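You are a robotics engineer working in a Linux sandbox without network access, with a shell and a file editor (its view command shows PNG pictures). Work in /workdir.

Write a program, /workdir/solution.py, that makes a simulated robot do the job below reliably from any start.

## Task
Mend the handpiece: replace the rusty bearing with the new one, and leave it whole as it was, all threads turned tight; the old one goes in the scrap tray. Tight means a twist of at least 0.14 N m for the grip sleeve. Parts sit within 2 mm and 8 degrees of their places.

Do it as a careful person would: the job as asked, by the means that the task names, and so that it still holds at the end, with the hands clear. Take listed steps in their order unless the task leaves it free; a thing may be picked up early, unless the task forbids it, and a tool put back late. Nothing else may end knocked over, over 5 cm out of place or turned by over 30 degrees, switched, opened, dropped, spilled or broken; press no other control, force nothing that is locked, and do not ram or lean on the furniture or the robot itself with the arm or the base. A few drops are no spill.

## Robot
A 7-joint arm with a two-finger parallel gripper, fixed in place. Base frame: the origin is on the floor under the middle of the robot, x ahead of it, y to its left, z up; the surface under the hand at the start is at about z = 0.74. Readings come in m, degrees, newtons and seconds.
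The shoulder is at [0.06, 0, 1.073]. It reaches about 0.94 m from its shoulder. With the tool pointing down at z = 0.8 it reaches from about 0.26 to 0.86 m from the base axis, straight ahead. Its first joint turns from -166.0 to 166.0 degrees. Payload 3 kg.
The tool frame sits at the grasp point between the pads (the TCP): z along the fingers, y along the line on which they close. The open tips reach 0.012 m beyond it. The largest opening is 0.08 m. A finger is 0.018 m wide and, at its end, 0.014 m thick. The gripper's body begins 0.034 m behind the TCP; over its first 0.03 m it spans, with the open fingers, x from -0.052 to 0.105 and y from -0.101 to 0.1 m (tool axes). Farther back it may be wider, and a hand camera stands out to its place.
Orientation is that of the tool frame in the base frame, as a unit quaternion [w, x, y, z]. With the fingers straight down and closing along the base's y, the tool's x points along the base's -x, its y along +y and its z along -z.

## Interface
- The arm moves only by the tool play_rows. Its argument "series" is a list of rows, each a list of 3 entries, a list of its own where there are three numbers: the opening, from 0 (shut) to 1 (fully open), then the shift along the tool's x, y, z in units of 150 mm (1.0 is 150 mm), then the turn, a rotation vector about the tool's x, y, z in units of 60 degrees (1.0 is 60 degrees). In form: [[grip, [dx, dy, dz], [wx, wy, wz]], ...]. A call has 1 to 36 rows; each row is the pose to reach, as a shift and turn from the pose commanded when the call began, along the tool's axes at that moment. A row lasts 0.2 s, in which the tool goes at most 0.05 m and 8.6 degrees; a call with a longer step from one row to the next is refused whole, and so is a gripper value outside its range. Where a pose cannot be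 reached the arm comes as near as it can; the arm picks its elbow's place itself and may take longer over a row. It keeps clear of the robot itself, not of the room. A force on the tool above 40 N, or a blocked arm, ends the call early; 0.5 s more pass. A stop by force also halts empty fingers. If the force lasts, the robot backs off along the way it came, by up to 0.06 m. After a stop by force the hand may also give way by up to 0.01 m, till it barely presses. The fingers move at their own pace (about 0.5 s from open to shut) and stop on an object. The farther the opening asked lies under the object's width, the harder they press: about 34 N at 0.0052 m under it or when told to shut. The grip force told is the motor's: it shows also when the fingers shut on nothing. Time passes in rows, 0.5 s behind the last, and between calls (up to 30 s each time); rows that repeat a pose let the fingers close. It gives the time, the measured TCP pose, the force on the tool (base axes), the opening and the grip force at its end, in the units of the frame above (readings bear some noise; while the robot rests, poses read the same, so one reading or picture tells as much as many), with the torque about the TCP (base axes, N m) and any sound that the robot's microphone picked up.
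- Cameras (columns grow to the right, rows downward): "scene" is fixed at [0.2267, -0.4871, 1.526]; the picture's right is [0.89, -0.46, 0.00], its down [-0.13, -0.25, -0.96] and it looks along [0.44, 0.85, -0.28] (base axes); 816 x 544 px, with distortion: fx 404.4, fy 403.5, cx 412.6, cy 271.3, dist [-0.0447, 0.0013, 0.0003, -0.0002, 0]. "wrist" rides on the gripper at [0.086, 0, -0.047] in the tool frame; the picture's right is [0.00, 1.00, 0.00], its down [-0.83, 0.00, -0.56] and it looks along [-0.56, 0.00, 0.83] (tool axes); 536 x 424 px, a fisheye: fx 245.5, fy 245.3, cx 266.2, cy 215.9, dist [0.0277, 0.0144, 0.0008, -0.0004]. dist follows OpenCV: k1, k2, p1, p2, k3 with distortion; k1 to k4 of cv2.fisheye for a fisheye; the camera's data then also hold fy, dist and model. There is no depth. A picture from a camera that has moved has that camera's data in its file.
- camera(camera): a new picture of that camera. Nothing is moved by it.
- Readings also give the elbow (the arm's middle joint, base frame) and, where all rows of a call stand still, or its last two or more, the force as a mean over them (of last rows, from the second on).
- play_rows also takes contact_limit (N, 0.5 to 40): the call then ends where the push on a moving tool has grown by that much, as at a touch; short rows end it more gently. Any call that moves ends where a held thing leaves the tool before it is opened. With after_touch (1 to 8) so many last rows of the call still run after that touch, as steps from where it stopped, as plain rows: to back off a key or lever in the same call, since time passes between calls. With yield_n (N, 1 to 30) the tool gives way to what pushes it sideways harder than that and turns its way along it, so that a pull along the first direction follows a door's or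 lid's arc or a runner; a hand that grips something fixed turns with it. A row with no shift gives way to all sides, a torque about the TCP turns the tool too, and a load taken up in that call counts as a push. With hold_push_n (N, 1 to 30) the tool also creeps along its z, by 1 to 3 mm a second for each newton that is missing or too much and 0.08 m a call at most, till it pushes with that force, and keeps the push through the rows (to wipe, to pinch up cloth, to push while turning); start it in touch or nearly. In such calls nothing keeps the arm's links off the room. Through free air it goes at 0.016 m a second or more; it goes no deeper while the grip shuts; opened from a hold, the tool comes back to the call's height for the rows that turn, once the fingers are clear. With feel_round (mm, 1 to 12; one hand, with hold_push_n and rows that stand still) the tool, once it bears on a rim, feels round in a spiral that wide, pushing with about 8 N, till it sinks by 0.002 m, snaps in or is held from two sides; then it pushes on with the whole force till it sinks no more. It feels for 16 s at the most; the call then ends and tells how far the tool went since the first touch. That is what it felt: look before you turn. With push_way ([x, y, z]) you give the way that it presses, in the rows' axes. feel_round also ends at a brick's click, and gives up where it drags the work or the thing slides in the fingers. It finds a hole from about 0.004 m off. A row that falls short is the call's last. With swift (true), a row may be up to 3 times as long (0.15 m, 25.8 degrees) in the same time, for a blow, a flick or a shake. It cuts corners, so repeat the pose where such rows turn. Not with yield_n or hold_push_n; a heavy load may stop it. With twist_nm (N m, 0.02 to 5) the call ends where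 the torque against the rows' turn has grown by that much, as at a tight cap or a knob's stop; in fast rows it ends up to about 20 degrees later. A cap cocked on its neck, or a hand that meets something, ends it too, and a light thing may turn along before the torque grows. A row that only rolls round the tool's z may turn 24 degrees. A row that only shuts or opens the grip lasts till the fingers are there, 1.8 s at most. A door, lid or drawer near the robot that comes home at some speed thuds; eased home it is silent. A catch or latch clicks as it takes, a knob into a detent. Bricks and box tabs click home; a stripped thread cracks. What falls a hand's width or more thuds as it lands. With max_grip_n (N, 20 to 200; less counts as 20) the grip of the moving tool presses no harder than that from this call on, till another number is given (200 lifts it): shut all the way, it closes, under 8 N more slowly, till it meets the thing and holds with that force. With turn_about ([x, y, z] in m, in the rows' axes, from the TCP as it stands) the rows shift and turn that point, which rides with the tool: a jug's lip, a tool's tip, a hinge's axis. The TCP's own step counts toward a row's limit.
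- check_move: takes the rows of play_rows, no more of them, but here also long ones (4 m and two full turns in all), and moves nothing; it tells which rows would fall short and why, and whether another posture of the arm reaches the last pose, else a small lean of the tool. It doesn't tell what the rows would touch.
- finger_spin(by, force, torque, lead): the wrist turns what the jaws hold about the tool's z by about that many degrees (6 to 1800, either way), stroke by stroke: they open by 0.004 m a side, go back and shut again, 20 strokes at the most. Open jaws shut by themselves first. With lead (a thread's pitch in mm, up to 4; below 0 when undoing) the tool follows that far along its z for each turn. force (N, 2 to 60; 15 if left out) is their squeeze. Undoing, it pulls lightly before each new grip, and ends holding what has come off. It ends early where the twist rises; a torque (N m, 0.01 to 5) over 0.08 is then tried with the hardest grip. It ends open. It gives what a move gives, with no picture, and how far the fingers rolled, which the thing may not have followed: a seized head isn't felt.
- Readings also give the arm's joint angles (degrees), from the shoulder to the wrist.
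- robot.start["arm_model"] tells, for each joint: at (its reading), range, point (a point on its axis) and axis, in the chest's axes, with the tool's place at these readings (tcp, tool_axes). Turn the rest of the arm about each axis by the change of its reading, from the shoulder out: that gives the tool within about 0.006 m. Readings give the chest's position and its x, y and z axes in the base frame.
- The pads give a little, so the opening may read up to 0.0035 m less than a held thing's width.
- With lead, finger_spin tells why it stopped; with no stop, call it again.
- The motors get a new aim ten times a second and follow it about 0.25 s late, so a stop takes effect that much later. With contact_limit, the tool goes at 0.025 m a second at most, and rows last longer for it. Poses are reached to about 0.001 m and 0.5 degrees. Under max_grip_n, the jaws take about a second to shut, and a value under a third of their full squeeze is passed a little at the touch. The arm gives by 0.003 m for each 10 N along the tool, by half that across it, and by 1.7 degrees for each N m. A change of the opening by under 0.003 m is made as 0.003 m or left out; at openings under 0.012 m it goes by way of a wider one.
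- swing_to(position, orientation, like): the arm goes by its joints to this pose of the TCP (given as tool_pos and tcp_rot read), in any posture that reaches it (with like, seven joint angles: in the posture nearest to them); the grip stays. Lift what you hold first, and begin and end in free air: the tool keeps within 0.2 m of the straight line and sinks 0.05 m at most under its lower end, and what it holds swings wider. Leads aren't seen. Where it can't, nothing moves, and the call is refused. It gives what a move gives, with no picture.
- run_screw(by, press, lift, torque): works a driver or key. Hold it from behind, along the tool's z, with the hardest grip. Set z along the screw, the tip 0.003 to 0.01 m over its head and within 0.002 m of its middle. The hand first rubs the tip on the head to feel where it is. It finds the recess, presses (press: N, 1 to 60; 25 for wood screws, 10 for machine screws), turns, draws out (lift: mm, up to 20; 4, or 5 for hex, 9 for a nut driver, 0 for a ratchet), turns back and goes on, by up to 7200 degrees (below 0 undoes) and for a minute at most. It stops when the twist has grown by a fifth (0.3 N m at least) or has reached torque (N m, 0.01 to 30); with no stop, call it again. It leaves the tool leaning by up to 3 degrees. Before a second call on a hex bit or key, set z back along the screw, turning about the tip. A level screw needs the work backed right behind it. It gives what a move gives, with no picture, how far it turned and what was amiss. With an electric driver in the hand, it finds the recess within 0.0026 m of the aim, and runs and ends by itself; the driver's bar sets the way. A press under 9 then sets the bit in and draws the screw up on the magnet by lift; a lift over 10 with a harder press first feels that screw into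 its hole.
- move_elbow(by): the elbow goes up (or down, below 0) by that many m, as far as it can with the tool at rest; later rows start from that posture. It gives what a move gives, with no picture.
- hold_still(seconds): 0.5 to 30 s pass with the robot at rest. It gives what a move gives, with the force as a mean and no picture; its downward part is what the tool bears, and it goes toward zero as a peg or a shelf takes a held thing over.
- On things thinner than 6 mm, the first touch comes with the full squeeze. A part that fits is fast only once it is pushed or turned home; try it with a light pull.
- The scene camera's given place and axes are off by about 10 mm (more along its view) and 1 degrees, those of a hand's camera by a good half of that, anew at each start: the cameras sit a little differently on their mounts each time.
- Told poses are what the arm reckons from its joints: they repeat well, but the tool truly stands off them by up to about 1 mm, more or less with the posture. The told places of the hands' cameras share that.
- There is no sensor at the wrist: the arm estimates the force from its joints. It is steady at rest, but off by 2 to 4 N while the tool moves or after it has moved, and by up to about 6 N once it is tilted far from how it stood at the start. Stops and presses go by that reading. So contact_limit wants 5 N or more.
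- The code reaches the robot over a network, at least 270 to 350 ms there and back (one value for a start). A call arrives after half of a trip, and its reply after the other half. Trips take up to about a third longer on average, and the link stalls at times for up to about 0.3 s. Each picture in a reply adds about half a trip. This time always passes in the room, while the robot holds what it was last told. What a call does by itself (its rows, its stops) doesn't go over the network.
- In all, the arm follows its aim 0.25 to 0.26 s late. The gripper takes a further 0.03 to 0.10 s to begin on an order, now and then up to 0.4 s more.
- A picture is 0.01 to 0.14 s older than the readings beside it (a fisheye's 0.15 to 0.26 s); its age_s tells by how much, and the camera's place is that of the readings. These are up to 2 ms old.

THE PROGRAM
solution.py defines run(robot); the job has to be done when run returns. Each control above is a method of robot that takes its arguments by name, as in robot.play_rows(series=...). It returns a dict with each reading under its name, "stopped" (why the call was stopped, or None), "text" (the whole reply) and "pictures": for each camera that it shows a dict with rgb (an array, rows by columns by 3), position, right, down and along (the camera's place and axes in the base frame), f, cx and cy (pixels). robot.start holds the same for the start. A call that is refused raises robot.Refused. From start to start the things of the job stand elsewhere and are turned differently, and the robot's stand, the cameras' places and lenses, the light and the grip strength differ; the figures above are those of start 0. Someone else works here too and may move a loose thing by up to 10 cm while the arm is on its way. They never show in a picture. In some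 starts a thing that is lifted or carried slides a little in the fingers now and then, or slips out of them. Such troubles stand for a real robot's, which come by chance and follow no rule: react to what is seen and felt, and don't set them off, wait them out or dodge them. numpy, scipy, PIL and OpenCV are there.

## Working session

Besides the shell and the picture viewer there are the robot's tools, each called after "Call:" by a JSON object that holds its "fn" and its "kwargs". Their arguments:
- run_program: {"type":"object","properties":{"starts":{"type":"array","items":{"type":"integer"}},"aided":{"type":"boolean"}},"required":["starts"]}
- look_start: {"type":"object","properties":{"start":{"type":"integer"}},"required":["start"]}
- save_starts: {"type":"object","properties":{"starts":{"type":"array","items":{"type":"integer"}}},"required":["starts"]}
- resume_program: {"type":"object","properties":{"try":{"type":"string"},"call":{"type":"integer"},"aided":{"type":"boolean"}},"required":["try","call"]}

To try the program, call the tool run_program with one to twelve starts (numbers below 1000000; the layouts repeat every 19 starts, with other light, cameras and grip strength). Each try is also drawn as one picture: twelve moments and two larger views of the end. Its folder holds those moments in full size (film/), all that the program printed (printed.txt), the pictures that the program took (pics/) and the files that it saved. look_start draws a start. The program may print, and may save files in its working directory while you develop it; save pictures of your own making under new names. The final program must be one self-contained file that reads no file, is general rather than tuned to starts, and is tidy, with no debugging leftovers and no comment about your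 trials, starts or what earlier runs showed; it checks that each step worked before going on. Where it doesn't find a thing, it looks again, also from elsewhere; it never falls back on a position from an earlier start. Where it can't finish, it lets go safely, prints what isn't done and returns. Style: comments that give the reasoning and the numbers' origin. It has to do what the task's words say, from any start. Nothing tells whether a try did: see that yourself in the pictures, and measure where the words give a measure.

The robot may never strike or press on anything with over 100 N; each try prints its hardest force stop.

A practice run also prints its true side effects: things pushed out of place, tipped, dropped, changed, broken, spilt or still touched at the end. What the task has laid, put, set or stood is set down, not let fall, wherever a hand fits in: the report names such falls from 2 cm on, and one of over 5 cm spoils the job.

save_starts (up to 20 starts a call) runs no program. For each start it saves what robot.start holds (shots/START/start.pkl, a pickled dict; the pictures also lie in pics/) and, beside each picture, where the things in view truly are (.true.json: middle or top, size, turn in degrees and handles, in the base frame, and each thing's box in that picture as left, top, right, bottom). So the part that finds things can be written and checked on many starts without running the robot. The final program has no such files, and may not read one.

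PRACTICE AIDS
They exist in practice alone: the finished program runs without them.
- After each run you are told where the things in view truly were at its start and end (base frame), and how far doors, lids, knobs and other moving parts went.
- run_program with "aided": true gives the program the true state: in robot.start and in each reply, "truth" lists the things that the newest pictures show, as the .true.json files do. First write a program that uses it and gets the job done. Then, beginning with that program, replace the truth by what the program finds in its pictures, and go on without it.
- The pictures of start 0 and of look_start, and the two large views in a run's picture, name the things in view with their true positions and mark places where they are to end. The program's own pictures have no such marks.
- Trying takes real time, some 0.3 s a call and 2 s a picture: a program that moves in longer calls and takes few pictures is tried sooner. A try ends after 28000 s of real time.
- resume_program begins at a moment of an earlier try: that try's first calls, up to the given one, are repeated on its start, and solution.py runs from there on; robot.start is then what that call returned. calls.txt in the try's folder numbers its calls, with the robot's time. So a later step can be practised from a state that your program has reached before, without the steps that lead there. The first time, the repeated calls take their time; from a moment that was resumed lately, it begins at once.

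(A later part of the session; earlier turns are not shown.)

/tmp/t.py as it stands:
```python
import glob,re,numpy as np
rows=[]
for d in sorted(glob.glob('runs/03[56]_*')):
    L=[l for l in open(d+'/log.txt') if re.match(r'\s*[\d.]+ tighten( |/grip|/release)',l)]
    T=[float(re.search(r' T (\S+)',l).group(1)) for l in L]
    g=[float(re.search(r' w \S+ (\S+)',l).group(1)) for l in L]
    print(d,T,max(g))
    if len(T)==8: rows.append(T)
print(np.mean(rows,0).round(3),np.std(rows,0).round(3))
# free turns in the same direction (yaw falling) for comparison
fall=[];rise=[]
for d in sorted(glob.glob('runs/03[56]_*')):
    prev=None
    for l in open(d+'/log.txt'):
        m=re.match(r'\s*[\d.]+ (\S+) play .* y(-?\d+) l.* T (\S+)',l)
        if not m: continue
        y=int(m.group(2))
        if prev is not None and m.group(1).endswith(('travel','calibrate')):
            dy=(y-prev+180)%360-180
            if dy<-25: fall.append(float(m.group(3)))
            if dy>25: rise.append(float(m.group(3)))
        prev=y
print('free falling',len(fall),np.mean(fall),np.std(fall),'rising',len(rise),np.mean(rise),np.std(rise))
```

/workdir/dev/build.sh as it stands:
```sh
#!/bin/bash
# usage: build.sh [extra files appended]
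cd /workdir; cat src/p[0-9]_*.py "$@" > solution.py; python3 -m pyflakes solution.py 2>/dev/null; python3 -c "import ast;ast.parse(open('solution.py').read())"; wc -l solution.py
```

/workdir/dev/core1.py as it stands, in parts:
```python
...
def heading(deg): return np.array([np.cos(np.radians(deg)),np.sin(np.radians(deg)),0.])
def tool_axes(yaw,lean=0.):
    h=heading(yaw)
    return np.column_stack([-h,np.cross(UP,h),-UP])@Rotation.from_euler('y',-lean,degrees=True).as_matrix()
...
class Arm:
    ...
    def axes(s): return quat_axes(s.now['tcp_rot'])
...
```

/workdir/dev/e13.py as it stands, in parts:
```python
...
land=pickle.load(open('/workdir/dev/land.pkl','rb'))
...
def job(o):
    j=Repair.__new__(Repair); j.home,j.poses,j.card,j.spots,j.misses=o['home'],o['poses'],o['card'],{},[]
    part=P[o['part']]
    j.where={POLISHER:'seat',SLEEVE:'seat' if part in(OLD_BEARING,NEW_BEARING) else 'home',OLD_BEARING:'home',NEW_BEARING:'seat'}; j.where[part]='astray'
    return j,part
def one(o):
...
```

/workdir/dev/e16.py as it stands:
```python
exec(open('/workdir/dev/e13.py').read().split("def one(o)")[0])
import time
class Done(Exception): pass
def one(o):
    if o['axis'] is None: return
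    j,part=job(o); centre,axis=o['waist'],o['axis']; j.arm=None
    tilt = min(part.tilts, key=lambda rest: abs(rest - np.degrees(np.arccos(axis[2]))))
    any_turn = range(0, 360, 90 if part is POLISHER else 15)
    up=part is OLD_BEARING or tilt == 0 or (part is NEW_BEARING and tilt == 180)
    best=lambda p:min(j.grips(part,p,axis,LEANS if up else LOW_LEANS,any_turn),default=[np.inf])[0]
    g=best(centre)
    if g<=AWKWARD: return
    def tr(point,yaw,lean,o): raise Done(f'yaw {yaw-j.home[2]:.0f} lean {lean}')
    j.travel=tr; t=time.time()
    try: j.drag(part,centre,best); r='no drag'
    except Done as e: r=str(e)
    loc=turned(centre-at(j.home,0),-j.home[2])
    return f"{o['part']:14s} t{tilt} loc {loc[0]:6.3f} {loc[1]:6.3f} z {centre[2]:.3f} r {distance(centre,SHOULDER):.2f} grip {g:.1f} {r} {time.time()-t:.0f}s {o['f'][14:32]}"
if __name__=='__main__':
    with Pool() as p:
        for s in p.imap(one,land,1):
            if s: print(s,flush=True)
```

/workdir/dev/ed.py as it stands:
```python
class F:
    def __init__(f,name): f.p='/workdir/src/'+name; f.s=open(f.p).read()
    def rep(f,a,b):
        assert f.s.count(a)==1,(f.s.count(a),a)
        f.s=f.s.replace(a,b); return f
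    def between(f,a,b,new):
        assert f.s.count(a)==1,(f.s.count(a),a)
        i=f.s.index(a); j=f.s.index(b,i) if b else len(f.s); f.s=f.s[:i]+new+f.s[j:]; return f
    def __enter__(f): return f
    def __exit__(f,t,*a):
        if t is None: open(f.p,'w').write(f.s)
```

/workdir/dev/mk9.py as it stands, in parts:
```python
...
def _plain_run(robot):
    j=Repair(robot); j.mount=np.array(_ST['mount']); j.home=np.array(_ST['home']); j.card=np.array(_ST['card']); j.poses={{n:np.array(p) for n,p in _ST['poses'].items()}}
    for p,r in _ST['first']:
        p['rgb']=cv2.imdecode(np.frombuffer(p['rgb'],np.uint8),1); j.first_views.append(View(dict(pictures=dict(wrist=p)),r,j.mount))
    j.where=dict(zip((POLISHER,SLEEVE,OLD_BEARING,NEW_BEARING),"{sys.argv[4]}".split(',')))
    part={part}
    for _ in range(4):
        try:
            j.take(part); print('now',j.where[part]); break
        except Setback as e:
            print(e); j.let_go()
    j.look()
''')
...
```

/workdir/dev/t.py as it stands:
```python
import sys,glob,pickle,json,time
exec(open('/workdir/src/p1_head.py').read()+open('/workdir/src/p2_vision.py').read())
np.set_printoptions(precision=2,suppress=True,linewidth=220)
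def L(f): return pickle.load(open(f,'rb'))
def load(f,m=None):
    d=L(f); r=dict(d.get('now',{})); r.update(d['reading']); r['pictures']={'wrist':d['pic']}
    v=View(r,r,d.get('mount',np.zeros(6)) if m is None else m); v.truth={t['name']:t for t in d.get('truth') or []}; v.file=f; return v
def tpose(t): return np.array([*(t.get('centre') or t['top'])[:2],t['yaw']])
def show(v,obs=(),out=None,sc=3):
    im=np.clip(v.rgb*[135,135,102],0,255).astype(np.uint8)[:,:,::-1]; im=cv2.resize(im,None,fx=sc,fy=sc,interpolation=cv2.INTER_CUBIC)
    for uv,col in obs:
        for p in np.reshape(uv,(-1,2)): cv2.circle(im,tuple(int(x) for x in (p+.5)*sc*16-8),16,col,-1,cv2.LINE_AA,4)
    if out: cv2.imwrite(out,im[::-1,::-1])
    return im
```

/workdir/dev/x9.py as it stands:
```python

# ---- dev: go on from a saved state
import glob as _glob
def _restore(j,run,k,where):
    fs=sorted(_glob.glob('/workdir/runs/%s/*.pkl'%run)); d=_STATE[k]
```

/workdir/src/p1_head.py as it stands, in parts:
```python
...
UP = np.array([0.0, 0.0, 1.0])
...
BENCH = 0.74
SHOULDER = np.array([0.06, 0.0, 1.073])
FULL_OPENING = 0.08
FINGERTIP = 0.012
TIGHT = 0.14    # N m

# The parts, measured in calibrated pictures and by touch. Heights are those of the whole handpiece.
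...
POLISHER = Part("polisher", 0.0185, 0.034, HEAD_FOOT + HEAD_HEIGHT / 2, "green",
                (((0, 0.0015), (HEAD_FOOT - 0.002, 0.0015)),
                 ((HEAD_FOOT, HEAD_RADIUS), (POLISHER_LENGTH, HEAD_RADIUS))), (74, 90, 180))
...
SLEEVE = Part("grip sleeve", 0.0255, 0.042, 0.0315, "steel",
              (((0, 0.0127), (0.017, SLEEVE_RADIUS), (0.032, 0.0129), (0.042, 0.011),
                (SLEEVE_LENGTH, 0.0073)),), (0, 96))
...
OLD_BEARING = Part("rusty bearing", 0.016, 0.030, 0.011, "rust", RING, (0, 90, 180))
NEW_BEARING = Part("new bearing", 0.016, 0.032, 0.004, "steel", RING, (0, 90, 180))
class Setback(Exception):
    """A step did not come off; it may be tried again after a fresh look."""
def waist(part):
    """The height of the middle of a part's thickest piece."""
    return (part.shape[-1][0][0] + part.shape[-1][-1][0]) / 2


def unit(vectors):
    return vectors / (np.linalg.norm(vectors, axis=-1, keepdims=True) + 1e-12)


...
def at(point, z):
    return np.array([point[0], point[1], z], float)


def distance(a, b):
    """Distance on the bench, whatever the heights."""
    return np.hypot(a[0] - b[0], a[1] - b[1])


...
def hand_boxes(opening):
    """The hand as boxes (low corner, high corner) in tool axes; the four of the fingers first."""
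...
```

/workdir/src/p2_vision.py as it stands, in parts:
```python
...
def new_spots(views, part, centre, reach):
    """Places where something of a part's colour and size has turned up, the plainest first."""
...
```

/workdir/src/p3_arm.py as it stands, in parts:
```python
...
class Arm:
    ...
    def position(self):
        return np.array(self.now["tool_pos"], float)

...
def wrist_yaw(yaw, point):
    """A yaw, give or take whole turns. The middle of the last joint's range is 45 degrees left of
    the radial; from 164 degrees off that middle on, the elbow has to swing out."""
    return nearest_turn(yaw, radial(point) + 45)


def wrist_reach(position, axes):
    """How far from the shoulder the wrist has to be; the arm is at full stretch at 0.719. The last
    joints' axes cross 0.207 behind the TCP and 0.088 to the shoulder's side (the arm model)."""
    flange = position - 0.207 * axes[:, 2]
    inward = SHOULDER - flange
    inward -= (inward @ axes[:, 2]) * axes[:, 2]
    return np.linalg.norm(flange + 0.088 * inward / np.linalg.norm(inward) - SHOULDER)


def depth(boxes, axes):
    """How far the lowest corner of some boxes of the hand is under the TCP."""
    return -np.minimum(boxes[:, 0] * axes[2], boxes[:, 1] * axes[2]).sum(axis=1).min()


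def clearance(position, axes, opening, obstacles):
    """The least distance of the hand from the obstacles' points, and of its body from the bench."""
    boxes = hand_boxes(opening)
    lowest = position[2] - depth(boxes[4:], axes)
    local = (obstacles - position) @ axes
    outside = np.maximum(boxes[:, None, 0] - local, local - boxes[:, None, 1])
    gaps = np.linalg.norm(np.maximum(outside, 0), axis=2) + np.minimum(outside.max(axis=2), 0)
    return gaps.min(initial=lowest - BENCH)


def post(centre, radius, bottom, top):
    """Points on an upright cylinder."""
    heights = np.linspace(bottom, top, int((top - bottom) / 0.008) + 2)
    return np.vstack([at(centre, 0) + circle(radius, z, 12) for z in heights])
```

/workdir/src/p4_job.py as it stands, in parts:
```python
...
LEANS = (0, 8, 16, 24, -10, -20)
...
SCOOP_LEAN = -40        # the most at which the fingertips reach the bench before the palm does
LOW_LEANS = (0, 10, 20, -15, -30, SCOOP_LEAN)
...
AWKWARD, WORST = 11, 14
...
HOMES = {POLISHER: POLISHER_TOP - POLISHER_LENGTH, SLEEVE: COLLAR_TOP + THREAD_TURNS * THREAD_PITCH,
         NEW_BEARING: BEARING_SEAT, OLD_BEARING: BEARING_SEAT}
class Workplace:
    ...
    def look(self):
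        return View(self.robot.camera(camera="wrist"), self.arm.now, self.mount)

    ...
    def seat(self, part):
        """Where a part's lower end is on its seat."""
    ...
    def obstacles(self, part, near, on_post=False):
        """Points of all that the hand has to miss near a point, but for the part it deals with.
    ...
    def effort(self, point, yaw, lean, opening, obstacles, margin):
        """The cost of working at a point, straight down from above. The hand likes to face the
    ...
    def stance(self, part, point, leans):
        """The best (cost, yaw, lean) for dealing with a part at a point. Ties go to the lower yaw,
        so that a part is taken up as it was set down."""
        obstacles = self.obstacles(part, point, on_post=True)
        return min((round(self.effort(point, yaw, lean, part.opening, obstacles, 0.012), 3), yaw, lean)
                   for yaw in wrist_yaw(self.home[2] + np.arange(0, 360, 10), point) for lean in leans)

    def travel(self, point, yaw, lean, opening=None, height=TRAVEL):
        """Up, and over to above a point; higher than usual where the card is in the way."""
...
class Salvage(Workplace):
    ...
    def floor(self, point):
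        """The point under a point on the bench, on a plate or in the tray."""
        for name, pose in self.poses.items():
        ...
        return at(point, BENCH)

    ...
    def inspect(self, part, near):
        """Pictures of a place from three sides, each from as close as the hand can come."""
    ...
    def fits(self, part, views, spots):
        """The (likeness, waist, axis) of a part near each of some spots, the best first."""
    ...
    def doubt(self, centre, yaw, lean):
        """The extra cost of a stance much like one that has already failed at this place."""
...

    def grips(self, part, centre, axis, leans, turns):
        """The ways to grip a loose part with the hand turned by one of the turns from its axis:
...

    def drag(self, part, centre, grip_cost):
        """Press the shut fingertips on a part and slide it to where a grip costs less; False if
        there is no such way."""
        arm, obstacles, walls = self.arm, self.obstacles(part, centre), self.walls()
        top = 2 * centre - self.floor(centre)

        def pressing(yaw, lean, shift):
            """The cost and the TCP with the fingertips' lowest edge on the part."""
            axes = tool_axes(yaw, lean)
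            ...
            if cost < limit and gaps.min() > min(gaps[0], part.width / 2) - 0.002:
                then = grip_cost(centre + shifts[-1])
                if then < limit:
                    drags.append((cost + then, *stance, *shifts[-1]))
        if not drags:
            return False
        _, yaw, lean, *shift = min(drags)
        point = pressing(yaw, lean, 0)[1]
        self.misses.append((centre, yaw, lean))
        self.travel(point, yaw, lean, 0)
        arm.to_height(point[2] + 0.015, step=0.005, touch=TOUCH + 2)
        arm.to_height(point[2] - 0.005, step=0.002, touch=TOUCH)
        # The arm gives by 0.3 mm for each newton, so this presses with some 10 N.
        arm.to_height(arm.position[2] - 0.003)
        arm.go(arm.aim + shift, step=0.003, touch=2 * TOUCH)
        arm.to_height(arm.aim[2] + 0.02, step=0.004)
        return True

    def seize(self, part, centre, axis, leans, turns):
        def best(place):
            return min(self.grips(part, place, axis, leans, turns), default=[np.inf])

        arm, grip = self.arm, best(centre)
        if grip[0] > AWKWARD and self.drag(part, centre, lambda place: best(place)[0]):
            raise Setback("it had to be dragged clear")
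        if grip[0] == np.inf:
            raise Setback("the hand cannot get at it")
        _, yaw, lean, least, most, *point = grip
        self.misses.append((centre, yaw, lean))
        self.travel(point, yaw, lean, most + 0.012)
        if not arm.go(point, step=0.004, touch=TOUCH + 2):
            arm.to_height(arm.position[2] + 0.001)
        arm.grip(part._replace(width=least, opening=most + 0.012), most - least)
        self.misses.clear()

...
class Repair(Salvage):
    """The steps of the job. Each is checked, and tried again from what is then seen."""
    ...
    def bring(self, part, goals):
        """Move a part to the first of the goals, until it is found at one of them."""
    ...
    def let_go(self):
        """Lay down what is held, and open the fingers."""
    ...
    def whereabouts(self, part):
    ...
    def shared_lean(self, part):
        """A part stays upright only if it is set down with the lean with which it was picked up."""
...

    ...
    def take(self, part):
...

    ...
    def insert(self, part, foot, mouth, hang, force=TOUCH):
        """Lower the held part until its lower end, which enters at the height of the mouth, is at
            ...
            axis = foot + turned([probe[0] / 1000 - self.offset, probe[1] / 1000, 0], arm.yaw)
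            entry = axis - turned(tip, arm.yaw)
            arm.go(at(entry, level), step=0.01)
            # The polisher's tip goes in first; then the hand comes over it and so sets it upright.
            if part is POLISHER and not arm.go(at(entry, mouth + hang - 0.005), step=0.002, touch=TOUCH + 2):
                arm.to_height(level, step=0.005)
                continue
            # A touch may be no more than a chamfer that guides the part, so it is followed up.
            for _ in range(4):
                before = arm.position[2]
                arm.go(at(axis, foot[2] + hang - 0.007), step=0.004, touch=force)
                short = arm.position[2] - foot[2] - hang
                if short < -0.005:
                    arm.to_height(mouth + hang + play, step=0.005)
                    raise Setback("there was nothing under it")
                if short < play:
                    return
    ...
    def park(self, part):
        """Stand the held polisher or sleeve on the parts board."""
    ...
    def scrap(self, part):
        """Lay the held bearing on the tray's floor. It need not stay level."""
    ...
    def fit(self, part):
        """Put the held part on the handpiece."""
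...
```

```bash
cd /workdir && mkdir -p dev/src_055 && cp src/*.py dev/src_055/ && cat > dev/e20.py <<'E'
# normal stances on all logged layouts
exec(open('/workdir/dev/t.py').read()+open('/workdir/src/p3_arm.py').read()+open('/workdir/src/p4_job.py').read())
import re
seen={}
for r in sorted(glob.glob('/workdir/runs/*_start*'))[::-1]:
    n=int(r.split('start')[1])%19
    fs=sorted(glob.glob(r+'/006_*.pkl'))
    if n in seen or not fs: continue
    d=L(fs[0])
    if d.get('card') is None or len(d['poses'])<3 or 'take_off' not in fs[0]: continue
    seen[n]=d
for n,d in sorted(seen.items()):
    j=Repair.__new__(Repair); j.home,j.poses,j.card,j.spots,j.misses=d['home'],d['poses'],d['card'],{},[]
    j.where={POLISHER:'home',SLEEVE:'home',OLD_BEARING:'home',NEW_BEARING:'seat'}; out=[]
    for part in (POLISHER,SLEEVE,OLD_BEARING,NEW_BEARING):
        lean=j.shared_lean(part)
        c,y,l=j.stance(part,j.seat(part)+part.hang*UP,LEANS if part is OLD_BEARING else (lean,))
        c2,y2,l2=j.stance(part,at(j.home,HOMES[part]+part.hang),(lean,))
        out.append(f'{c:5.1f} {y-j.home[2]:4.0f} {l:3d} /{c2:4.1f} {y2-j.home[2]:4.0f}')
        j.where[part]='seat'
    print(f'{n:2d}',' | '.join(out))
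E
python3 dev/e20.py > /tmp/st_old.txt; cat /tmp/st_old.txt; python3 - <<'E'
import pickle
l=pickle.load(open('/workdir/dev/land.pkl','rb')); print(len(l), l[0].keys())
E
(time python3 dev/e13.py > /tmp/gr_old.txt) 2>&1 | grep real; wc -l /tmp/gr_old.txt; grep -c "NO GRIP" /tmp/gr_old.txt
```

```text
 0   0.4  -40   0 / 0.0    0 |   0.4  -40   0 / 0.0    0 |   0.8    0   0 / 0.0    0 |   0.3  -30   0 / 0.0    0
 1   0.4  -40   0 / 0.0   -0 |   0.4  -40   0 / 0.0   -0 |   0.5   -0   0 / 0.0   -0 |   0.3  -30   0 / 0.0   -0
 2   0.4  -40   0 / 0.0    0 |   0.4  -40   0 / 0.0    0 |   8.4  170 -20 / 0.0    0 |   0.3  -30   0 / 0.0    0
 3   1.2   -0   0 / 0.0   -0 |   2.6  -30   0 / 0.0   -0 |   5.8   40   0 / 0.0   -0 |   0.1  -10   0 / 0.0   -0
 4   1.5   50   8 / 1.0   -0 |   2.8   50  16 / 2.0   -0 |   8.8   -0   8 / 0.0   -0 |   0.3  -30   0 / 0.0   -0
 5   0.4  -40   0 / 0.0    0 |   0.4  -40   0 / 0.0    0 |   1.3   80   0 / 0.0    0 |   0.5   50   0 / 0.0    0
 6   0.4  -40   0 / 0.0   -0 |   0.4  -40   0 / 0.0   -0 |   2.0  -90   0 / 0.0   -0 |   0.4  -40   0 / 0.0   -0
 7   0.4  -40   0 / 0.0    0 |   0.4  -40   0 / 0.0    0 |   0.7    0   0 / 0.0    0 |   0.1  -10   0 / 0.0    0
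 8   0.4  -40   0 / 0.0    0 |   0.4  -40   0 / 0.0    0 |   0.4    0   0 / 0.0    0 |   0.3   30   0 / 0.0    0
 9   0.4  -40   0 / 0.0    0 |   0.4  -40   0 / 0.0    0 |   0.4    0   0 / 0.0    0 |   0.2   20   0 / 0.0    0
10   0.4  -40   0 / 0.0    0 |   0.4  -40   0 / 0.0    0 |   2.5   20   8 / 0.0    0 |   0.5   40   0 / 0.0    0
11   0.4  -40   0 / 0.0   -0 |   0.4  -40   0 / 0.0   -0 |   0.7   -0   0 / 0.0   -0 |   0.0   -0   0 / 0.0   -0
12   0.4  -40   0 / 0.0   -0 |   0.4  -40   0 / 0.0   -0 |   0.6  -10   0 / 0.0   -0 |   0.4   40   0 / 0.0   -0
13   0.4  -40   0 / 0.0   -0 |   0.4  -40   0 / 0.0   -0 |   2.4  160   0 / 0.0   -0 |   0.5   50   0 / 0.0   -0
14   0.4  -40   0 / 0.0    0 |   0.4  -40   0 / 0.0    0 |   0.4    0   0 / 0.0    0 |   0.4   40   0 / 0.0    0
15   0.4  -40   0 / 0.0   -0 |   0.4  -40   0 / 0.0   -0 |   1.8    0   0 / 0.0   -0 |   0.5   50   0 / 0.0   -0
16   0.4  -40   0 / 0.0    0 |   0.4  -40   0 / 0.0    0 |   1.3  -20   0 / 0.0    0 |   0.5   50   0 / 0.0    0
17   0.4  -40   0 / 0.0    0 |   0.4  -40   0 / 0.0    0 |   0.7  -20   0 / 0.0    0 |   3.1  150   0 / 0.0    0
18   0.4  -40   0 / 0.0    0 |   1.5   50   8 / 1.0    0 |   3.6  140 -10 / 0.0    0 |   0.1  -10   0 / 0.0    0
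111 dict_keys(['f', 't', 'home', 'poses', 'card', 'first', 'part', 'axis', 'waist'])
real	1m47.085s
111 /tmp/gr_old.txt
6
```

```bash
cd /workdir && python3 - <<'E'
import sys; sys.path.insert(0,'dev')
from ed import F
with F('p3_arm.py') as f:
    f.between('def wrist_reach(','def depth(','''def wrist_point(position, axes):
    """The last joints' axes cross 0.207 behind the TCP and 0.088 to the shoulder's side (the arm
    model)."""
    flange = position - 0.207 * axes[:, 2]
    inward = SHOULDER - flange
    return flange + 0.088 * unit(inward - (inward @ axes[:, 2]) * axes[:, 2])


def wrist_reach(position, axes):
    """How far from the shoulder the wrist has to be; the arm is at full stretch at 0.719."""
    return np.linalg.norm(wrist_point(position, axes) - SHOULDER)


''')
    f.between('def clearance(','def post(','''def clearance(position, axes, opening, obstacles):
    """The least distance of hand and forearm from the obstacles' points, and from the bench of all
    but the fingers."""
    boxes, wrist = hand_boxes(opening), wrist_point(position, axes)
    lowest = min(position[2] - depth(boxes[4:], axes), wrist[2] - FOREARM_RADIUS)
    local = (obstacles - position) @ axes
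    outside = np.maximum(boxes[:, None, 0] - local, local - boxes[:, None, 1])
    gaps = np.linalg.norm(np.maximum(outside, 0), axis=2) + np.minimum(outside.max(axis=2), 0)
    # A hand that leans outwards brings the wrist low. Wrist and forearm are taken as a rounded
    # slab that points to the shoulder; with the elbow up, they only rise from there.
    x, y, z = unit(SHOULDER - wrist)
    level = np.hypot(x, y)
    local = (obstacles - wrist) @ np.array([[x, -y / level, -z * x / level],
                                            [y, x / level, -z * y / level], [z, 0, level]])
    forearm = np.linalg.norm(local - np.clip(local, [0, -0.06, 0], [0.2, 0.06, 0]), axis=1) - FOREARM_RADIUS
    return min(gaps.min(initial=np.inf), forearm.min(initial=np.inf), lowest - BENCH)


''')
with F('p1_head.py') as f:
    f.rep('FINGERTIP = 0.012\n','FINGERTIP = 0.012\nFOREARM_RADIUS = 0.05\n') 
E
python3 dev/e20.py > /tmp/st_new.txt; diff /tmp/st_old.txt /tmp/st_new.txt; (time python3 dev/e13.py > /tmp/gr_new.txt) 2>&1 | grep real; diff /tmp/gr_old.txt /tmp/gr_new.txt
```

```text
real	1m51.024s
103c103
< rusty bearing  1 t  0 loc  0.116 -0.049 z0.743 az  -45 r 0.84 cost 7.1 turn 30 lean -20 w 0.016 0.016 034_start10/
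---
> rusty bearing  1 t  0 loc  0.116 -0.049 z0.743 az  -45 r 0.84 cost 10.2 turn 30 lean -20 w 0.016 0.016 034_start10/
```

```bash
cd /workdir && cat > dev/e21.py <<'E'
exec(open('/workdir/dev/e13.py').read().split("def one(o)")[0])
d=L(sorted(glob.glob('/workdir/runs/057_start68/*.pkl'))[-1])
o=dict(home=d['home'],poses=d['poses'],card=d['card'],part='grip sleeve')
j,part=job(o); centre=np.array([0.5232,0.7347,0.7531]); axis=np.sin(np.radians(96))*heading(-78.)+np.cos(np.radians(96))*UP
obst=j.obstacles(part,centre)
print('contact',clearance(np.array([0.5261,0.7376,0.7878]),tool_axes(-120,-31),0,obst))
rows=[]
for off in (0,0.012,0.02):
  top=2*centre-j.floor(centre)+off*axis
  for yaw in wrist_yaw(j.home[2]+np.arange(0,360,15),centre):
    for lean in range(-45,46,5):
        axes=tool_axes(yaw,lean); p=top-axes@[0.009*np.sign(lean),0,FINGERTIP]
        rows.append((round(j.effort(p,yaw,lean,0,obst,0.008),1),off,round(yaw-j.home[2]),lean,round(clearance(p,axes,0,obst),4),round(wrist_reach(p,axes),4)))
for r in sorted(rows)[:25]: print(r)
E
python3 dev/e21.py; grep "NO GRIP" /tmp/gr_new.txt; awk '{for(i=1;i<=NF;i++) if($i=="cost" && $(i+1)>9) print}' /tmp/gr_new.txt
```

```text
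contact -0.004472421728402454
(np.float64(8.0), 0.02, 195, -25, np.float64(0.0031), np.float64(0.7052))
(np.float64(10.3), 0.02, 180, -25, np.float64(-0.0004), np.float64(0.7063))
(np.float64(12.3), 0.012, -15, 30, np.float64(-0.0034), np.float64(0.7076))
(np.float64(12.3), 0.02, -15, 30, np.float64(-0.006), np.float64(0.702))
(np.float64(12.8), 0.02, 45, 30, np.float64(-0.0061), np.float64(0.7062))
(np.float64(12.9), 0.02, 210, -25, np.float64(-0.0005), np.float64(0.7081))
(np.float64(13.7), 0.012, 195, -30, np.float64(-0.0054), np.float64(0.7002))
(np.float64(13.8), 0.012, 165, -30, np.float64(-0.0034), np.float64(0.7076))
(np.float64(13.8), 0.02, 165, -30, np.float64(-0.006), np.float64(0.702))
(np.float64(13.9), 0.012, 195, -25, np.float64(0.0007), np.float64(0.7105))
(np.float64(14.1), 0.012, 45, 35, np.float64(-0.0075), np.float64(0.7034))
(np.float64(14.8), 0.012, -15, 35, np.float64(-0.0091), np.float64(0.6995))
(np.float64(14.9), 0.012, 180, -25, np.float64(0.001), np.float64(0.7117))
(np.float64(15.2), 0.02, -15, 35, np.float64(-0.0098), np.float64(0.694))
(np.float64(15.3), 0.02, 0, 25, np.float64(-0.0118), np.float64(0.7063))
(np.float64(15.6), 0.02, 45, 35, np.float64(-0.0099), np.float64(0.6984))
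(np.float64(15.7), 0.02, 195, -20, np.float64(0.0091), np.float64(0.7172))
(np.float64(15.8), 0.012, 45, 40, np.float64(-0.0093), np.float64(0.697))
(np.float64(15.8), 0.012, 210, -30, np.float64(-0.0079), np.float64(0.7033))
(np.float64(16.1), 0.012, 30, 30, np.float64(-0.0121), np.float64(0.7033))
(np.float64(16.2), 0, 45, 40, np.float64(-0.01), np.float64(0.7045))
(np.float64(16.3), 0.012, 165, -35, np.float64(-0.0091), np.float64(0.6995))
(np.float64(16.4), 0.012, 0, 30, np.float64(-0.0131), np.float64(0.7016))
(np.float64(16.5), 0.012, 180, -30, np.float64(-0.0102), np.float64(0.7016))
(np.float64(16.5), 0.02, 180, -20, np.float64(0.0095), np.float64(0.7182))
grip sleeve      t 96 loc  0.024  0.093 z0.753 az   -1 r 0.81 NO GRIP 039_start4/0
grip sleeve    1 t 96 loc  0.124 -0.019 z0.753 az  -15 r 0.87 NO GRIP 032_start2/1
grip sleeve    1 t 96 loc  0.132  0.225 z0.753 az   40 r 0.90 NO GRIP 034_start6/0
new bearing    1 t180 loc  0.062  0.072 z0.743 az    0 r 0.82 NO GRIP 027_start2/0
new bearing    1 t180 loc -0.038  0.013 z0.744 az    4 r 0.51 NO GRIP 028_start7/0
rusty bearing  1 t  0 loc  0.051 -0.054 z0.743 az    0 r 0.80 NO GRIP 032_start2/0
grip sleeve    1 t 96 loc  0.004  0.105 z0.753 az   79 r 0.76 cost 10.0 turn 15 lean 0 w 0.025 0.039 034_start10/
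grip sleeve    1 t 96 loc  0.076  0.075 z0.753 az   82 r 0.74 cost 12.2 turn 90 lean 0 w 0.025 0.057 033_start5/0
new bearing    1 t 90 loc  0.138  0.105 z0.748 az   -3 r 0.69 cost 10.1 turn 0 lean 10 w 0.016 0.016 020_start7/0
polisher       1 t 74 loc -0.018  0.092 z0.750 az  -43 r 0.78 cost 11.8 turn 0 lean 0 w 0.018 0.018 032_start4/0
rusty bearing  1 t  0 loc  0.038 -0.071 z0.743 az  -45 r 0.71 cost 9.3 turn 30 lean 0 w 0.016 0.016 034_start3/0
rusty bearing  1 t  0 loc  0.116 -0.049 z0.743 az  -45 r 0.84 cost 10.2 turn 30 lean -20 w 0.016 0.016 034_start10/
rusty bearing  1 t  0 loc -0.047 -0.003 z0.743 az  -45 r 0.68 cost 10.7 turn 45 lean 8 w 0.016 0.016 034_start6/0
rusty bearing  1 t180 loc  0.056 -0.101 z0.747 az  -45 r 0.68 cost 10.5 turn 75 lean 0 w 0.016 0.016 031_start0/0
```

```bash
cd /workdir && python3 dev/e16.py 2>&1 | tee /tmp/dr_old.txt
```

```text
new bearing    t180 loc  0.062  0.072 z 0.743 r 0.82 grip inf no drag 9s 027_start2/012_rev
new bearing    t180 loc -0.038  0.013 z 0.744 r 0.51 grip inf yaw -15 lean 20 13s 028_start7/032_tak
rusty bearing  t0 loc  0.051 -0.054 z 0.743 r 0.80 grip inf yaw -105 lean -30 13s 032_start2/026_tak
grip sleeve    t96 loc  0.124 -0.019 z 0.753 r 0.87 grip inf no drag 10s 032_start2/109_tak
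polisher       t74 loc -0.018  0.092 z 0.750 r 0.78 grip 11.8 yaw -45 lean 0 2s 032_start4/011_tak
grip sleeve    t96 loc  0.076  0.075 z 0.753 r 0.74 grip 12.2 yaw 0 lean 0 25s 033_start5/062_res
grip sleeve    t96 loc  0.132  0.225 z 0.753 r 0.90 grip inf no drag 5s 034_start6/092_res
grip sleeve    t96 loc  0.024  0.093 z 0.753 r 0.81 grip inf yaw 135 lean -30 15s 039_start4/035_res
```

```bash
cd /workdir && python3 - <<'E'
import sys; sys.path.insert(0,'dev')
from ed import F
with F('p4_job.py') as f:
    f.between('    def drag(self','        self.misses.append((centre, yaw, lean))\n        self.travel(point, yaw, lean, 0)','''    def drag(self, part, centre, axis, grip_cost):
        """Press the shut fingertips on a part and slide it to where a grip costs less; False if
        there is no such way."""
        arm, obstacles, walls = self.arm, self.obstacles(part, centre), self.walls()
        tops = [2 * centre - self.floor(centre)]
        if part is SLEEVE and abs(axis[2]) < 0.9:
            # As it lies, either end of its back may be easier to reach.
            tops += [centre + (height - waist(part)) * axis + radius * UP
                     for height, radius in ((0.010, 0.0132), (0.047, 0.0098))]

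        def pressing(top, yaw, lean, shift):
            """The cost and the TCP with the fingertips' lowest edge on the part."""
            axes = tool_axes(yaw, lean)
            point = tops[top] + shift - axes @ [0.009 * np.sign(lean), 0, FINGERTIP]
            return (self.effort(point, yaw, lean, 0, obstacles, 0.008) + self.doubt(centre, yaw, lean)
                    + 1000 * max(0, 0.002 - clearance(point, axes, 0, walls)) + 2 * (top > 0), point)

        stances = product(range(len(tops)), wrist_yaw(self.home[2] + np.arange(0, 360, 15), centre),
                          range(SCOOP_LEAN, 31, 5))
        stances = sorted(stances, key=lambda stance: pressing(*stance, 0)[0])[:20]
        # Where no grip is possible, even a drag that brushes something is worth trying.
        drags, limit = [], min(grip_cost(centre) - 1, 1.5 * WORST)
        for length in (0.05, 0.10):
            for way in heading(np.arange(0, 360, 30)):
                shifts = np.linspace(0, length, 6)[:, None] * way
                # The part may slide along a wall or away from it, but not into it.
                gaps = np.linalg.norm((centre + shifts[:, None] - walls)[..., :2], axis=-1).min(axis=1)
                cost, stance = min((max(pressing(*stance, shift)[0] for shift in shifts), stance)
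                                   for stance in stances)
                if cost < limit and gaps.min() > min(gaps[0], part.width / 2) - 0.002:
                    then = grip_cost(centre + shifts[-1])
                    if then < limit:
                        drags.append((cost + then, *stance, *shifts[-1]))
            if drags:
                break
        else:
            return False
        _, top, yaw, lean, *shift = min(drags)
        point = pressing(top, yaw, lean, 0)[1]
''')
    f.rep('self.drag(part, centre, lambda place','self.drag(part, centre, axis, lambda place')
E
sed -i 's/j.drag(part,centre,best)/j.drag(part,centre,axis,best)/; s/def tr(point,yaw,lean,o): raise Done(f.yaw {yaw-j.home\[2\]:.0f} lean {lean}.)/def tr(point,yaw,lean,o): raise Done(f"yaw {yaw-j.home[2]:.0f} lean {lean} "+str(np.round(min(sys._getframe(1).f_locals["drags"]),3)))/' dev/e16.py
python3 - <<'E'
import pickle,glob,numpy as np
l=pickle.load(open('/workdir/dev/land.pkl','rb'))
d=pickle.load(open(sorted(glob.glob('/workdir/runs/057_start68/*.pkl'))[-1],'rb'))
a=np.radians(-78); t=np.radians(96)
l.append(dict(f='/workdir/runs/057_start68/023',t=None,home=d['home'],poses=d['poses'],card=d['card'],first=True,part='grip sleeve',axis=np.array([np.sin(t)*np.cos(a),np.sin(t)*np.sin(a),np.cos(t)]),waist=np.array([0.5232,0.7347,0.7531])))
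pickle.dump(l,open('/workdir/dev/land.pkl','wb'))
E
python3 dev/e16.py
```

```text
new bearing    t180 loc  0.062  0.072 z 0.743 r 0.82 grip inf yaw 210 lean -10 [ 26.26   0.   209.8  -10.    -0.04   0.03   0.  ] 14s 027_start2/012_rev
new bearing    t180 loc -0.038  0.013 z 0.744 r 0.51 grip inf yaw -15 lean 30 [ 13.29   0.   -15.09  30.    -0.04   0.03   0.  ] 18s 028_start7/032_tak
rusty bearing  t0 loc  0.051 -0.054 z 0.743 r 0.80 grip inf yaw -105 lean -30 [  15.34    0.   -105.03  -30.     -0.03   -0.04    0.  ] 17s 032_start2/026_tak
grip sleeve    t96 loc  0.124 -0.019 z 0.753 r 0.87 grip inf no drag 25s 032_start2/109_tak
polisher       t74 loc -0.018  0.092 z 0.750 r 0.78 grip 11.8 yaw -45 lean 0 [ 0.88  0.   -0.06  0.   -0.04 -0.03  0.  ] 5s 032_start4/011_tak
grip sleeve    t96 loc  0.076  0.075 z 0.753 r 0.74 grip 12.2 yaw 0 lean 0 [13.76  0.   45.13  0.   -0.05  0.    0.  ] 31s 033_start5/062_res
grip sleeve    t96 loc  0.132  0.225 z 0.753 r 0.90 grip inf yaw 195 lean -40 [ 22.3    1.   240.2  -40.    -0.03  -0.04   0.  ] 29s 034_start6/092_res
grip sleeve    t96 loc  0.024  0.093 z 0.753 r 0.81 grip inf yaw -45 lean 20 [ 8.49  1.    0.02 20.   -0.03 -0.04  0.  ] 13s 039_start4/035_res
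grip sleeve    t96 loc  0.132  0.049 z 0.753 r 0.87 grip inf yaw -0 lean 30 [28.45  0.   45.11 30.   -0.05  0.    0.  ] 57s 057_start68/023
```

```bash
cd /workdir && cat > dev/e21.py <<'E'
exec(open('/workdir/dev/e13.py').read().split("def one(o)")[0])
o=land[-1]
j,part=job(o); centre,axis=o['waist'],o['axis']
obst=j.obstacles(part,centre); walls=j.walls()
tops = [2 * centre - j.floor(centre)]+[centre + (height - waist(part)) * axis + radius * UP for height, radius in ((0.010, 0.0132), (0.047, 0.0098))]
def pressing(top, yaw, lean, shift):
    axes = tool_axes(yaw, lean)
    point = tops[top] + shift - axes @ [0.009 * np.sign(lean), 0, FINGERTIP]
    return j.effort(point, yaw, lean, 0, obst, 0.008), clearance(point,axes,0,obst), wrist_reach(point,axes)
st=sorted(product(range(3), wrist_yaw(j.home[2] + np.arange(0, 360, 15), centre), range(-40, 36, 5)),key=lambda s:pressing(*s,0)[0])[:40]
for s in st[:12]: print(s[0],round(s[1]-j.home[2]),s[2],np.round(pressing(*s,0),4).tolist())
best=lambda p:min(j.grips(part,p,axis,LOW_LEANS,range(0,360,15)),default=[np.inf])
for L_ in (0.05,0.1):
  for a in range(90,360,30):
    shifts=np.linspace(0,L_,6)[:,None]*heading(float(a))
    c,s=min((max(pressing(*s,sh)[0] for sh in shifts),s) for s in st)
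    g=best(centre+shifts[-1])
    print(L_,a,round(c,1),s[0],round(s[1]-j.home[2]),s[2],'then',np.round(g[:3],1))
E
python3 dev/e21.py
```

```text
2 195 -25 [10.7627, -0.0001, 0.7068]
2 -15 30 [11.4732, -0.0046, 0.7038]
2 180 -25 [12.3143, -0.001, 0.708]
2 165 -30 [12.9732, -0.0046, 0.7038]
2 45 30 [14.5179, -0.0062, 0.7078]
2 210 -25 [14.5829, -0.0006, 0.7097]
2 45 35 [15.5701, -0.0099, 0.7001]
2 -15 35 [15.7068, -0.0106, 0.6958]
0 0 30 [16.6896, -0.0073, 0.7097]
0 195 -30 [17.0022, -0.0072, 0.7082]
0 -15 35 [17.0976, -0.0099, 0.7078]
2 165 -35 [17.2068, -0.0106, 0.6958]
0.05 90 55.6 2 0 30 then [inf]
0.05 120 35.4 2 -15 35 then [inf]
0.05 150 10.8 2 195 -25 then [inf]
0.05 180 16.9 0 0 30 then [11.5 57.  20. ]
0.05 210 18.6 2 195 -20 then [ 11.9 267.  -15. ]
0.05 240 18.7 2 195 -20 then [13.3 42.  10. ]
0.05 270 18.6 2 195 -20 then [ 13.7 237.  -15. ]
0.05 300 17.4 2 180 -25 then [inf]
0.05 330 16.7 2 180 -25 then [inf]
0.1 90 94.4 2 0 30 then [inf]
0.1 120 49.5 2 -15 35 then [inf]
0.1 150 10.8 2 195 -25 then [ 11. 237. -30.]
0.1 180 17.7 0 15 30 then [10.4 57.  10. ]
0.1 210 29.1 0 -15 35 then [  5.2 -48.    0. ]
0.1 240 36.1 2 0 25 then [inf]
0.1 270 29.1 2 -15 25 then [  6.9 192.    0. ]
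0.1 300 17.6 2 180 -25 then [  5.5 207.  -15. ]
0.1 330 17.5 2 195 -30 then [inf]
```

```bash
cd /workdir && python3 - <<'E'
import sys; sys.path.insert(0,'dev')
from ed import F
with F('p4_job.py') as f:
    f.between('        for length in (0.05, 0.10):','        _, top, yaw, lean, *shift = min(drags)','''        for length, way in product((0.05, 0.10), heading(np.arange(0, 360, 30))):
            shifts = np.linspace(0, length, 6)[:, None] * way
            # The part may slide along a wall or away from it, but not into it.
            gaps = np.linalg.norm((centre + shifts[:, None] - walls)[..., :2], axis=-1).min(axis=1)
            cost, stance = min((max(pressing(*stance, shift)[0] for shift in shifts), stance)
                               for stance in stances)
            if cost < limit and gaps.min() > min(gaps[0], part.width / 2) - 0.002:
                then = grip_cost(centre + shifts[-1])
                if then < limit:
                    drags.append((cost + then + 60 * length, *stance, *shifts[-1]))
        if not drags:
            return False
''')
    f.between('    def bring(self','    def let_go(self)','''    def bring(self, part, goals):
        """Move a part to the first of the goals, until it is found at one of them."""
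        unsure = False
        for _ in range(28):
            try:
                if unsure:
                    self.let_go()
                    self.where[part], unsure = self.whereabouts(part), False
                elif self.where[part] != "hand":
                    self.take(part)
                elif goals[0] == "home":
                    self.fit(part)
                elif part is OLD_BEARING:
                    self.scrap(part)
                else:
                    self.park(part)
            except Setback as setback:
                print(f"{part.name}: {setback}")
                unsure = self.where[part] != "hand" or not self.arm.load
            if self.where[part] in goals and not unsure:
                return
        raise Setback(f"the {part.name} could not be moved")

''')
E
grep -n "score > 0" src/p4_job.py; ls dev/*.py; sed -n 1,60p dev/e12.py 2>/dev/null | cut -c1-200
```

```text
391:            places = [self.floor(centre) for score, centre, _ in fits[:3] if score > 0.12]
395:                if score > 0.3:
dev/base.py
dev/cal1.py
dev/cam0.py
dev/core1.py
dev/crop.py
dev/debug.py
dev/e1.py
dev/e10.py
dev/e11.py
dev/e12.py
dev/e13.py
dev/e14.py
dev/e15.py
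dev/e16.py
dev/e2.py
dev/e20.py
dev/e21.py
dev/e3.py
dev/e4.py
dev/e5.py
dev/e6.py
dev/e7.py
dev/e8.py
dev/e9.py
dev/ed.py
dev/final_048.py
dev/final_055.py
dev/lib0.py
dev/mk9.py
dev/mont.py
dev/sol_048.py
dev/stray.py
dev/stray_b.py
dev/t.py
dev/v.py
dev/vis1.py
dev/x1.py
dev/x10.py
dev/x11.py
dev/x3.py
dev/x4.py
dev/x5.py
dev/x6.py
dev/x7.py
dev/x8.py
dev/x9.py
dev/zoom.py
exec(open('/workdir/dev/t.py').read())
import os
land=pickle.load(open('/tmp/land.pkl','rb'))
def part_of(n): return POLISHER if 'polisher' in n else SLEEVE if 'sleeve' in n else NEW_BEARING if 'new' in n else OLD_BEARING
for o in land:
    t=o['t']; part=part_of(t['name']); c=np.array(t['centre']); o['part']=part.name
    if c[2]<0.73: o['axis']=None; continue
    if t['tilt']<15 or t['tilt']>165:
        o['axis']=UP*(1 if t['tilt']<90 else -1); o['waist']=c+o['axis']*(waist(part)-part.shape[-1][-1][0]/2); continue
    fs=sorted(glob.glob(os.path.dirname(o['f'])+'/*.pkl')); i=fs.index(o['f']); views=[]
    for f in fs[i:i+12]:
        v=load(f); u=v.truth.get(t['name'])
        if u and 'centre' in u and distance(u['centre'],c)<0.003 and v.sees(c+circle(0.02,0)).all(): views.append(v)
    views=sorted(views,key=lambda v:np.linalg.norm(v.eye-c))[:4]
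    if not views: o['axis']=None; continue
    s,w,a=fit_part(views,part,at(c,t['foot_top_z'][0] if t['foot_top_z'][0]>0.7435 else BENCH)); o['axis'],o['waist']=a,w
    print(part.name,round(s,2),np.round((w-c)*1e3),t['tilt'],round(np.degrees(np.arccos(a[2]))),t['yaw'],round(bearing_of(a)),flush=True)
pickle.dump(land,open('/workdir/dev/land.pkl','wb'))
```

```bash
cd /workdir && grep -h -B0 -A0 "fit_part" runs/*/log.txt | wc -l; for r in runs/*/log.txt; do if grep -q fit_part $r; then echo == $r; awk '/pic .*inspect/{n=1} /pic .*revisit/{n=0} /fit_part/{ if(n==1){print substr($0,18,110)} }' $r | sed 's/array//; s/  */ /g' | awk '{k=$0; sub(/\(\[.*/,"",k); printf "%s ", k} END{print ""}' | sed "s/\['[a-z ]*'\] (//g" ; fi; done | cut -c1-260
```

```text
1080
== runs/028_start0/log.txt

== runs/028_start7/log.txt

== runs/031_start0/log.txt

== runs/031_start7/log.txt

== runs/032_start1/log.txt

== runs/032_start2/log.txt

== runs/032_start4/log.txt

== runs/032_start5/log.txt

== runs/033_start3/log.txt
'polisher'] (0.52,  'polisher'] (0.52,  'polisher'] (0.53,  'polisher'] (0.52,  'polisher'] (0.5,  'polisher'] (0.5,  'polisher'] (0.48,  'polisher'] (0.49,  'polisher'] (0.51,  'polisher'] (0.51,  'polisher'] (0.52,  'polisher'] (0.52,  'polisher'] (0.51,  'p
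== runs/033_start4/log.txt
'polisher'] (0.63,  'polisher'] (0.63,  'polisher'] (0.62,  'polisher'] (0.62,  'rusty bearing'] (0.66,  'rusty bearing'] (0.66,  'rusty bearing'] (0.67,  'rusty bearing'] (0.67,  'rusty bearing'] (0.71,  'rusty bearing'] (0.7,  'rusty bearing'] (0.72,  'rusty
== runs/033_start5/log.txt
'polisher'] (0.66,  'polisher'] (0.66,  'rusty bearing'] (0.64,  'rusty bearing'] (0.64,  'new bearing'] (0.63,  'new bearing'] (0.63,  'grip sleeve'] (0.37,  'grip sleeve'] (0.37,  'grip sleeve'] (0.37,  'grip sleeve'] (0.2,  'grip sleeve'] (0.42,  'polisher'
== runs/034_start10/log.txt
'polisher'] (0.52,  'polisher'] (0.52,  'rusty bearing'] (0.69,  'rusty bearing'] (0.69,  'new bearing'] (0.59,  'new bearing'] (0.59,  'new bearing'] (0.41,  'new bearing'] (0.4,  'new bearing'] (0.34,  'grip sleeve'] (0.31,  'grip sleeve'] (0.29,  'grip slee
== runs/034_start3/log.txt
'polisher'] (0.64,  'polisher'] (0.64,  'rusty bearing'] (0.75,  'rusty bearing'] (0.75,  'new bearing'] (0.6,  'new bearing'] (0.6,  'grip sleeve'] (0.35,  'grip sleeve'] (0.35,  'grip sleeve'] (0.35,  'grip sleeve'] (0.39,  'grip sleeve'] (0.39,  'grip sleev
== runs/034_start6/log.txt
'polisher'] (0.57,  'polisher'] (0.57,  'rusty bearing'] (0.63,  'rusty bearing'] (0.63,  'rusty bearing'] (0.64,  'rusty bearing'] (0.64,  'rusty bearing'] (0.62,  'rusty bearing'] (0.62,  'rusty bearing'] (0.65,  'rusty bearing'] (0.65,  'new bearing'] (0.7,
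== runs/034_start9/log.txt
'polisher'] (0.64,  'polisher'] (0.64,  'polisher'] (0.57,  'polisher'] (0.57,  'rusty bearing'] (0.69,  'rusty bearing'] (0.69,  'new bearing'] (0.59,  'new bearing'] (0.59,  'grip sleeve'] (0.36,  'grip sleeve'] (0.36,  'grip sleeve'] (0.36,  'grip sleeve'] 
== runs/040_start4/log.txt
'grip sleeve'] (0.35,  'grip sleeve'] (0.35,  'grip sleeve'] (0.35,  'grip sleeve'] (0.34,  'grip sleeve'] (0.34,  'grip sleeve'] (0.34,  'grip sleeve'] (0.35,  'grip sleeve'] (0.35,  'grip sleeve'] (0.35,  'grip sleeve'] (0.34,  'grip sleeve'] (0.34,  'grip s
== runs/041_start4/log.txt
'grip sleeve'] (0.34,  'grip sleeve'] (0.34,  'grip sleeve'] (0.34,  'grip sleeve'] (0.29,  'grip sleeve'] (0.36,  'grip sleeve'] (0.36,  'grip sleeve'] (0.36,  'grip sleeve'] (0.24,  'grip sleeve'] (0.35,  'grip sleeve'] (0.35,  'grip sleeve'] (0.35,  
== runs/042_start7/log.txt
'new bearing'] (0.42,  'new bearing'] (0.42,  'new bearing'] (0.43,  'new bearing'] (0.43,  'new bearing'] (0.38,  'new bearing'] (0.4,  'new bearing'] (0.4,  'new bearing'] (0.42,  'new bearing'] (0.42,  
== runs/043_start7/log.txt
'new bearing'] (0.41,  'new bearing'] (0.39,  
== runs/044_start2/log.txt
'rusty bearing'] (0.7,  'rusty bearing'] (0.69,  'rusty bearing'] (0.69,  'rusty bearing'] (0.69,  'rusty bearing'] (0.7,  'rusty bearing'] (0.7,  'rusty bearing'] (0.7,  'rusty bearing'] (0.7,  
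== runs/045_start2/log.txt
'rusty bearing'] (0.69,  'rusty bearing'] (0.69,  
== runs/046_start2/log.txt
'rusty bearing'] (0.69,  'rusty bearing'] (0.69,  'rusty bearing'] (0.7,  'rusty bearing'] (0.7,  
== runs/047_start4/log.txt
'polisher'] (0.54,  'polisher'] (0.54,  'polisher'] (0.54,  'polisher'] (0.54,  
== runs/053_start4/log.txt

== runs/054_start4/log.txt
'polisher'] (0.55,  'polisher'] (0.56,  'polisher'] (0.54,  'polisher'] (0.56,  'polisher'] (0.55,  'polisher'] (0.56,  'polisher'] (0.55,  'polisher'] (0.57,  
== runs/057_start68/log.txt
'grip sleeve'] (0.29,  'grip sleeve'] (0.29,  'grip sleeve'] (0.29,  'grip sleeve'] (0.18,  'grip sleeve'] (0.3,  'grip sleeve'] (0.3,  'grip sleeve'] (0.3,  'grip sleeve'] (0.17,  'grip sleeve'] (0.3,  'grip sleeve'] (0.3,  'grip sleeve'] (0.3,  'grip sleeve'
```

```bash
cd /workdir && python3 - <<'E'
import sys; sys.path.insert(0,'dev')
from ed import F
with F('p4_job.py') as f:
    f.between('        for place in places:\n','    def doubt(self','''        # A true likeness is 0.4 or more, but that of the mirroring sleeve may be under 0.3; chance
        # gives up to 0.2. So a weak one is taken only if no place has a better.
        found = []
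        for number, place in enumerate(places):
            if all(distance(place, other) > 0.01 for other in places[:number]):
                views = self.inspect(part, place)
                found += self.fits(part, views, [place, *new_spots(views, part, place, 0.04)])
                if any(fit[0] > 0.33 for fit in found):
                    break
        score, *pose = max(found, key=lambda fit: fit[0], default=[0])
        if score < 0.22:
            raise Setback("it was not found")
        return pose

''')
E
python3 - <<'E'
s=open('/workdir/dev/mk9.py').read()
a=s.index("    for _ in range(4):"); b=s.index("    j.look()")
s=s[:a]+"""    try: j.bring(part,('hand',)); print('now',j.where[part])
    except Setback as e: print(e)
"""+s[b:]
open('/workdir/dev/mk9.py','w').write(s)
E
python3 dev/mk9.py 056_start68 12 SLEEVE seat,astray,home,seat && dev/build.sh dev/debug.py dev/x9.py
```

```text
/workdir/runs/056_start68/012_bring-park-look_from_above.pkl 43 163.9 s camera

1673 solution.py
```

Call:
{"fn": "resume_program", "kwargs": {"try": "055_start68", "call": 50, "aided": true}}

```text
start 68: the program ran to its end; ended at 1219 s after 347 calls; force stops 0; side effects: motor sleeve is still touched; picture: runs/058_start68/film.png
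truly, at the start (base frame, m): new bearing middle [0.633, 0.531, 0.765], turned -8.0 degrees; grip sleeve middle [0.465, 0.607, 0.853], turned -45.0 degrees; rubber polisher middle [0.465, 0.607, 0.892], turned -45.0 degrees; scrap tray top [0.38, 0.452, 0.744], turned -48.0 degrees; scrap tray middle [0.38, 0.452, 0.751], turned -48.0 degrees
truly, at the end (base frame, m): new bearing middle [0.633, 0.531, 0.765], turned -8.0 degrees; grip sleeve middle [0.553, 0.43, 0.942], turned 59.0 degrees; rubber polisher middle [0.372, 0.7, 0.768], turned -85.0 degrees; rusty bearing middle [0.465, 0.607, 0.861], turned -45.0 degrees; bearing holder middle [0.657, 0.528, 0.753], turned -8.0 degrees; leaflet middle [0.711, 0.767, 0.873], turned -40.0 degrees; parts board middle [0.352, 0.72, 0.754], turned -45.0 degrees
  truth [([0.524, 0.734, 0.753], 96)]
grip sleeve: it had to be dragged clear
  truth [([0.509, 0.756, 0.753], 95)]
grip sleeve: it had to be dragged clear
  truth [([0.502, 0.758, 0.753], 96)]
grip sleeve: stopped in row 2: the arm was blocked (hand on something outside); the commanded pose is now the measured one
  truth [([0.502, 0.758, 0.753], 96)]
grip sleeve: the arm fell short of a pose
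grip sleeve: the arm fell short of a pose
  truth [([0.502, 0.758, 0.753], 96)]
grip sleeve: it had to be dragged clear
  truth [([0.491, 0.764, 0.753], 96)]
grip sleeve: it had to be dragged clear
  truth [([0.478, 0.767, 0.753], 96)]
grip sleeve: it had to be dragged clear
  truth [([0.465, 0.768, 0.753], 96)]
  truth [([0.546, 0.432, 0.753], 96)]
now hand
```

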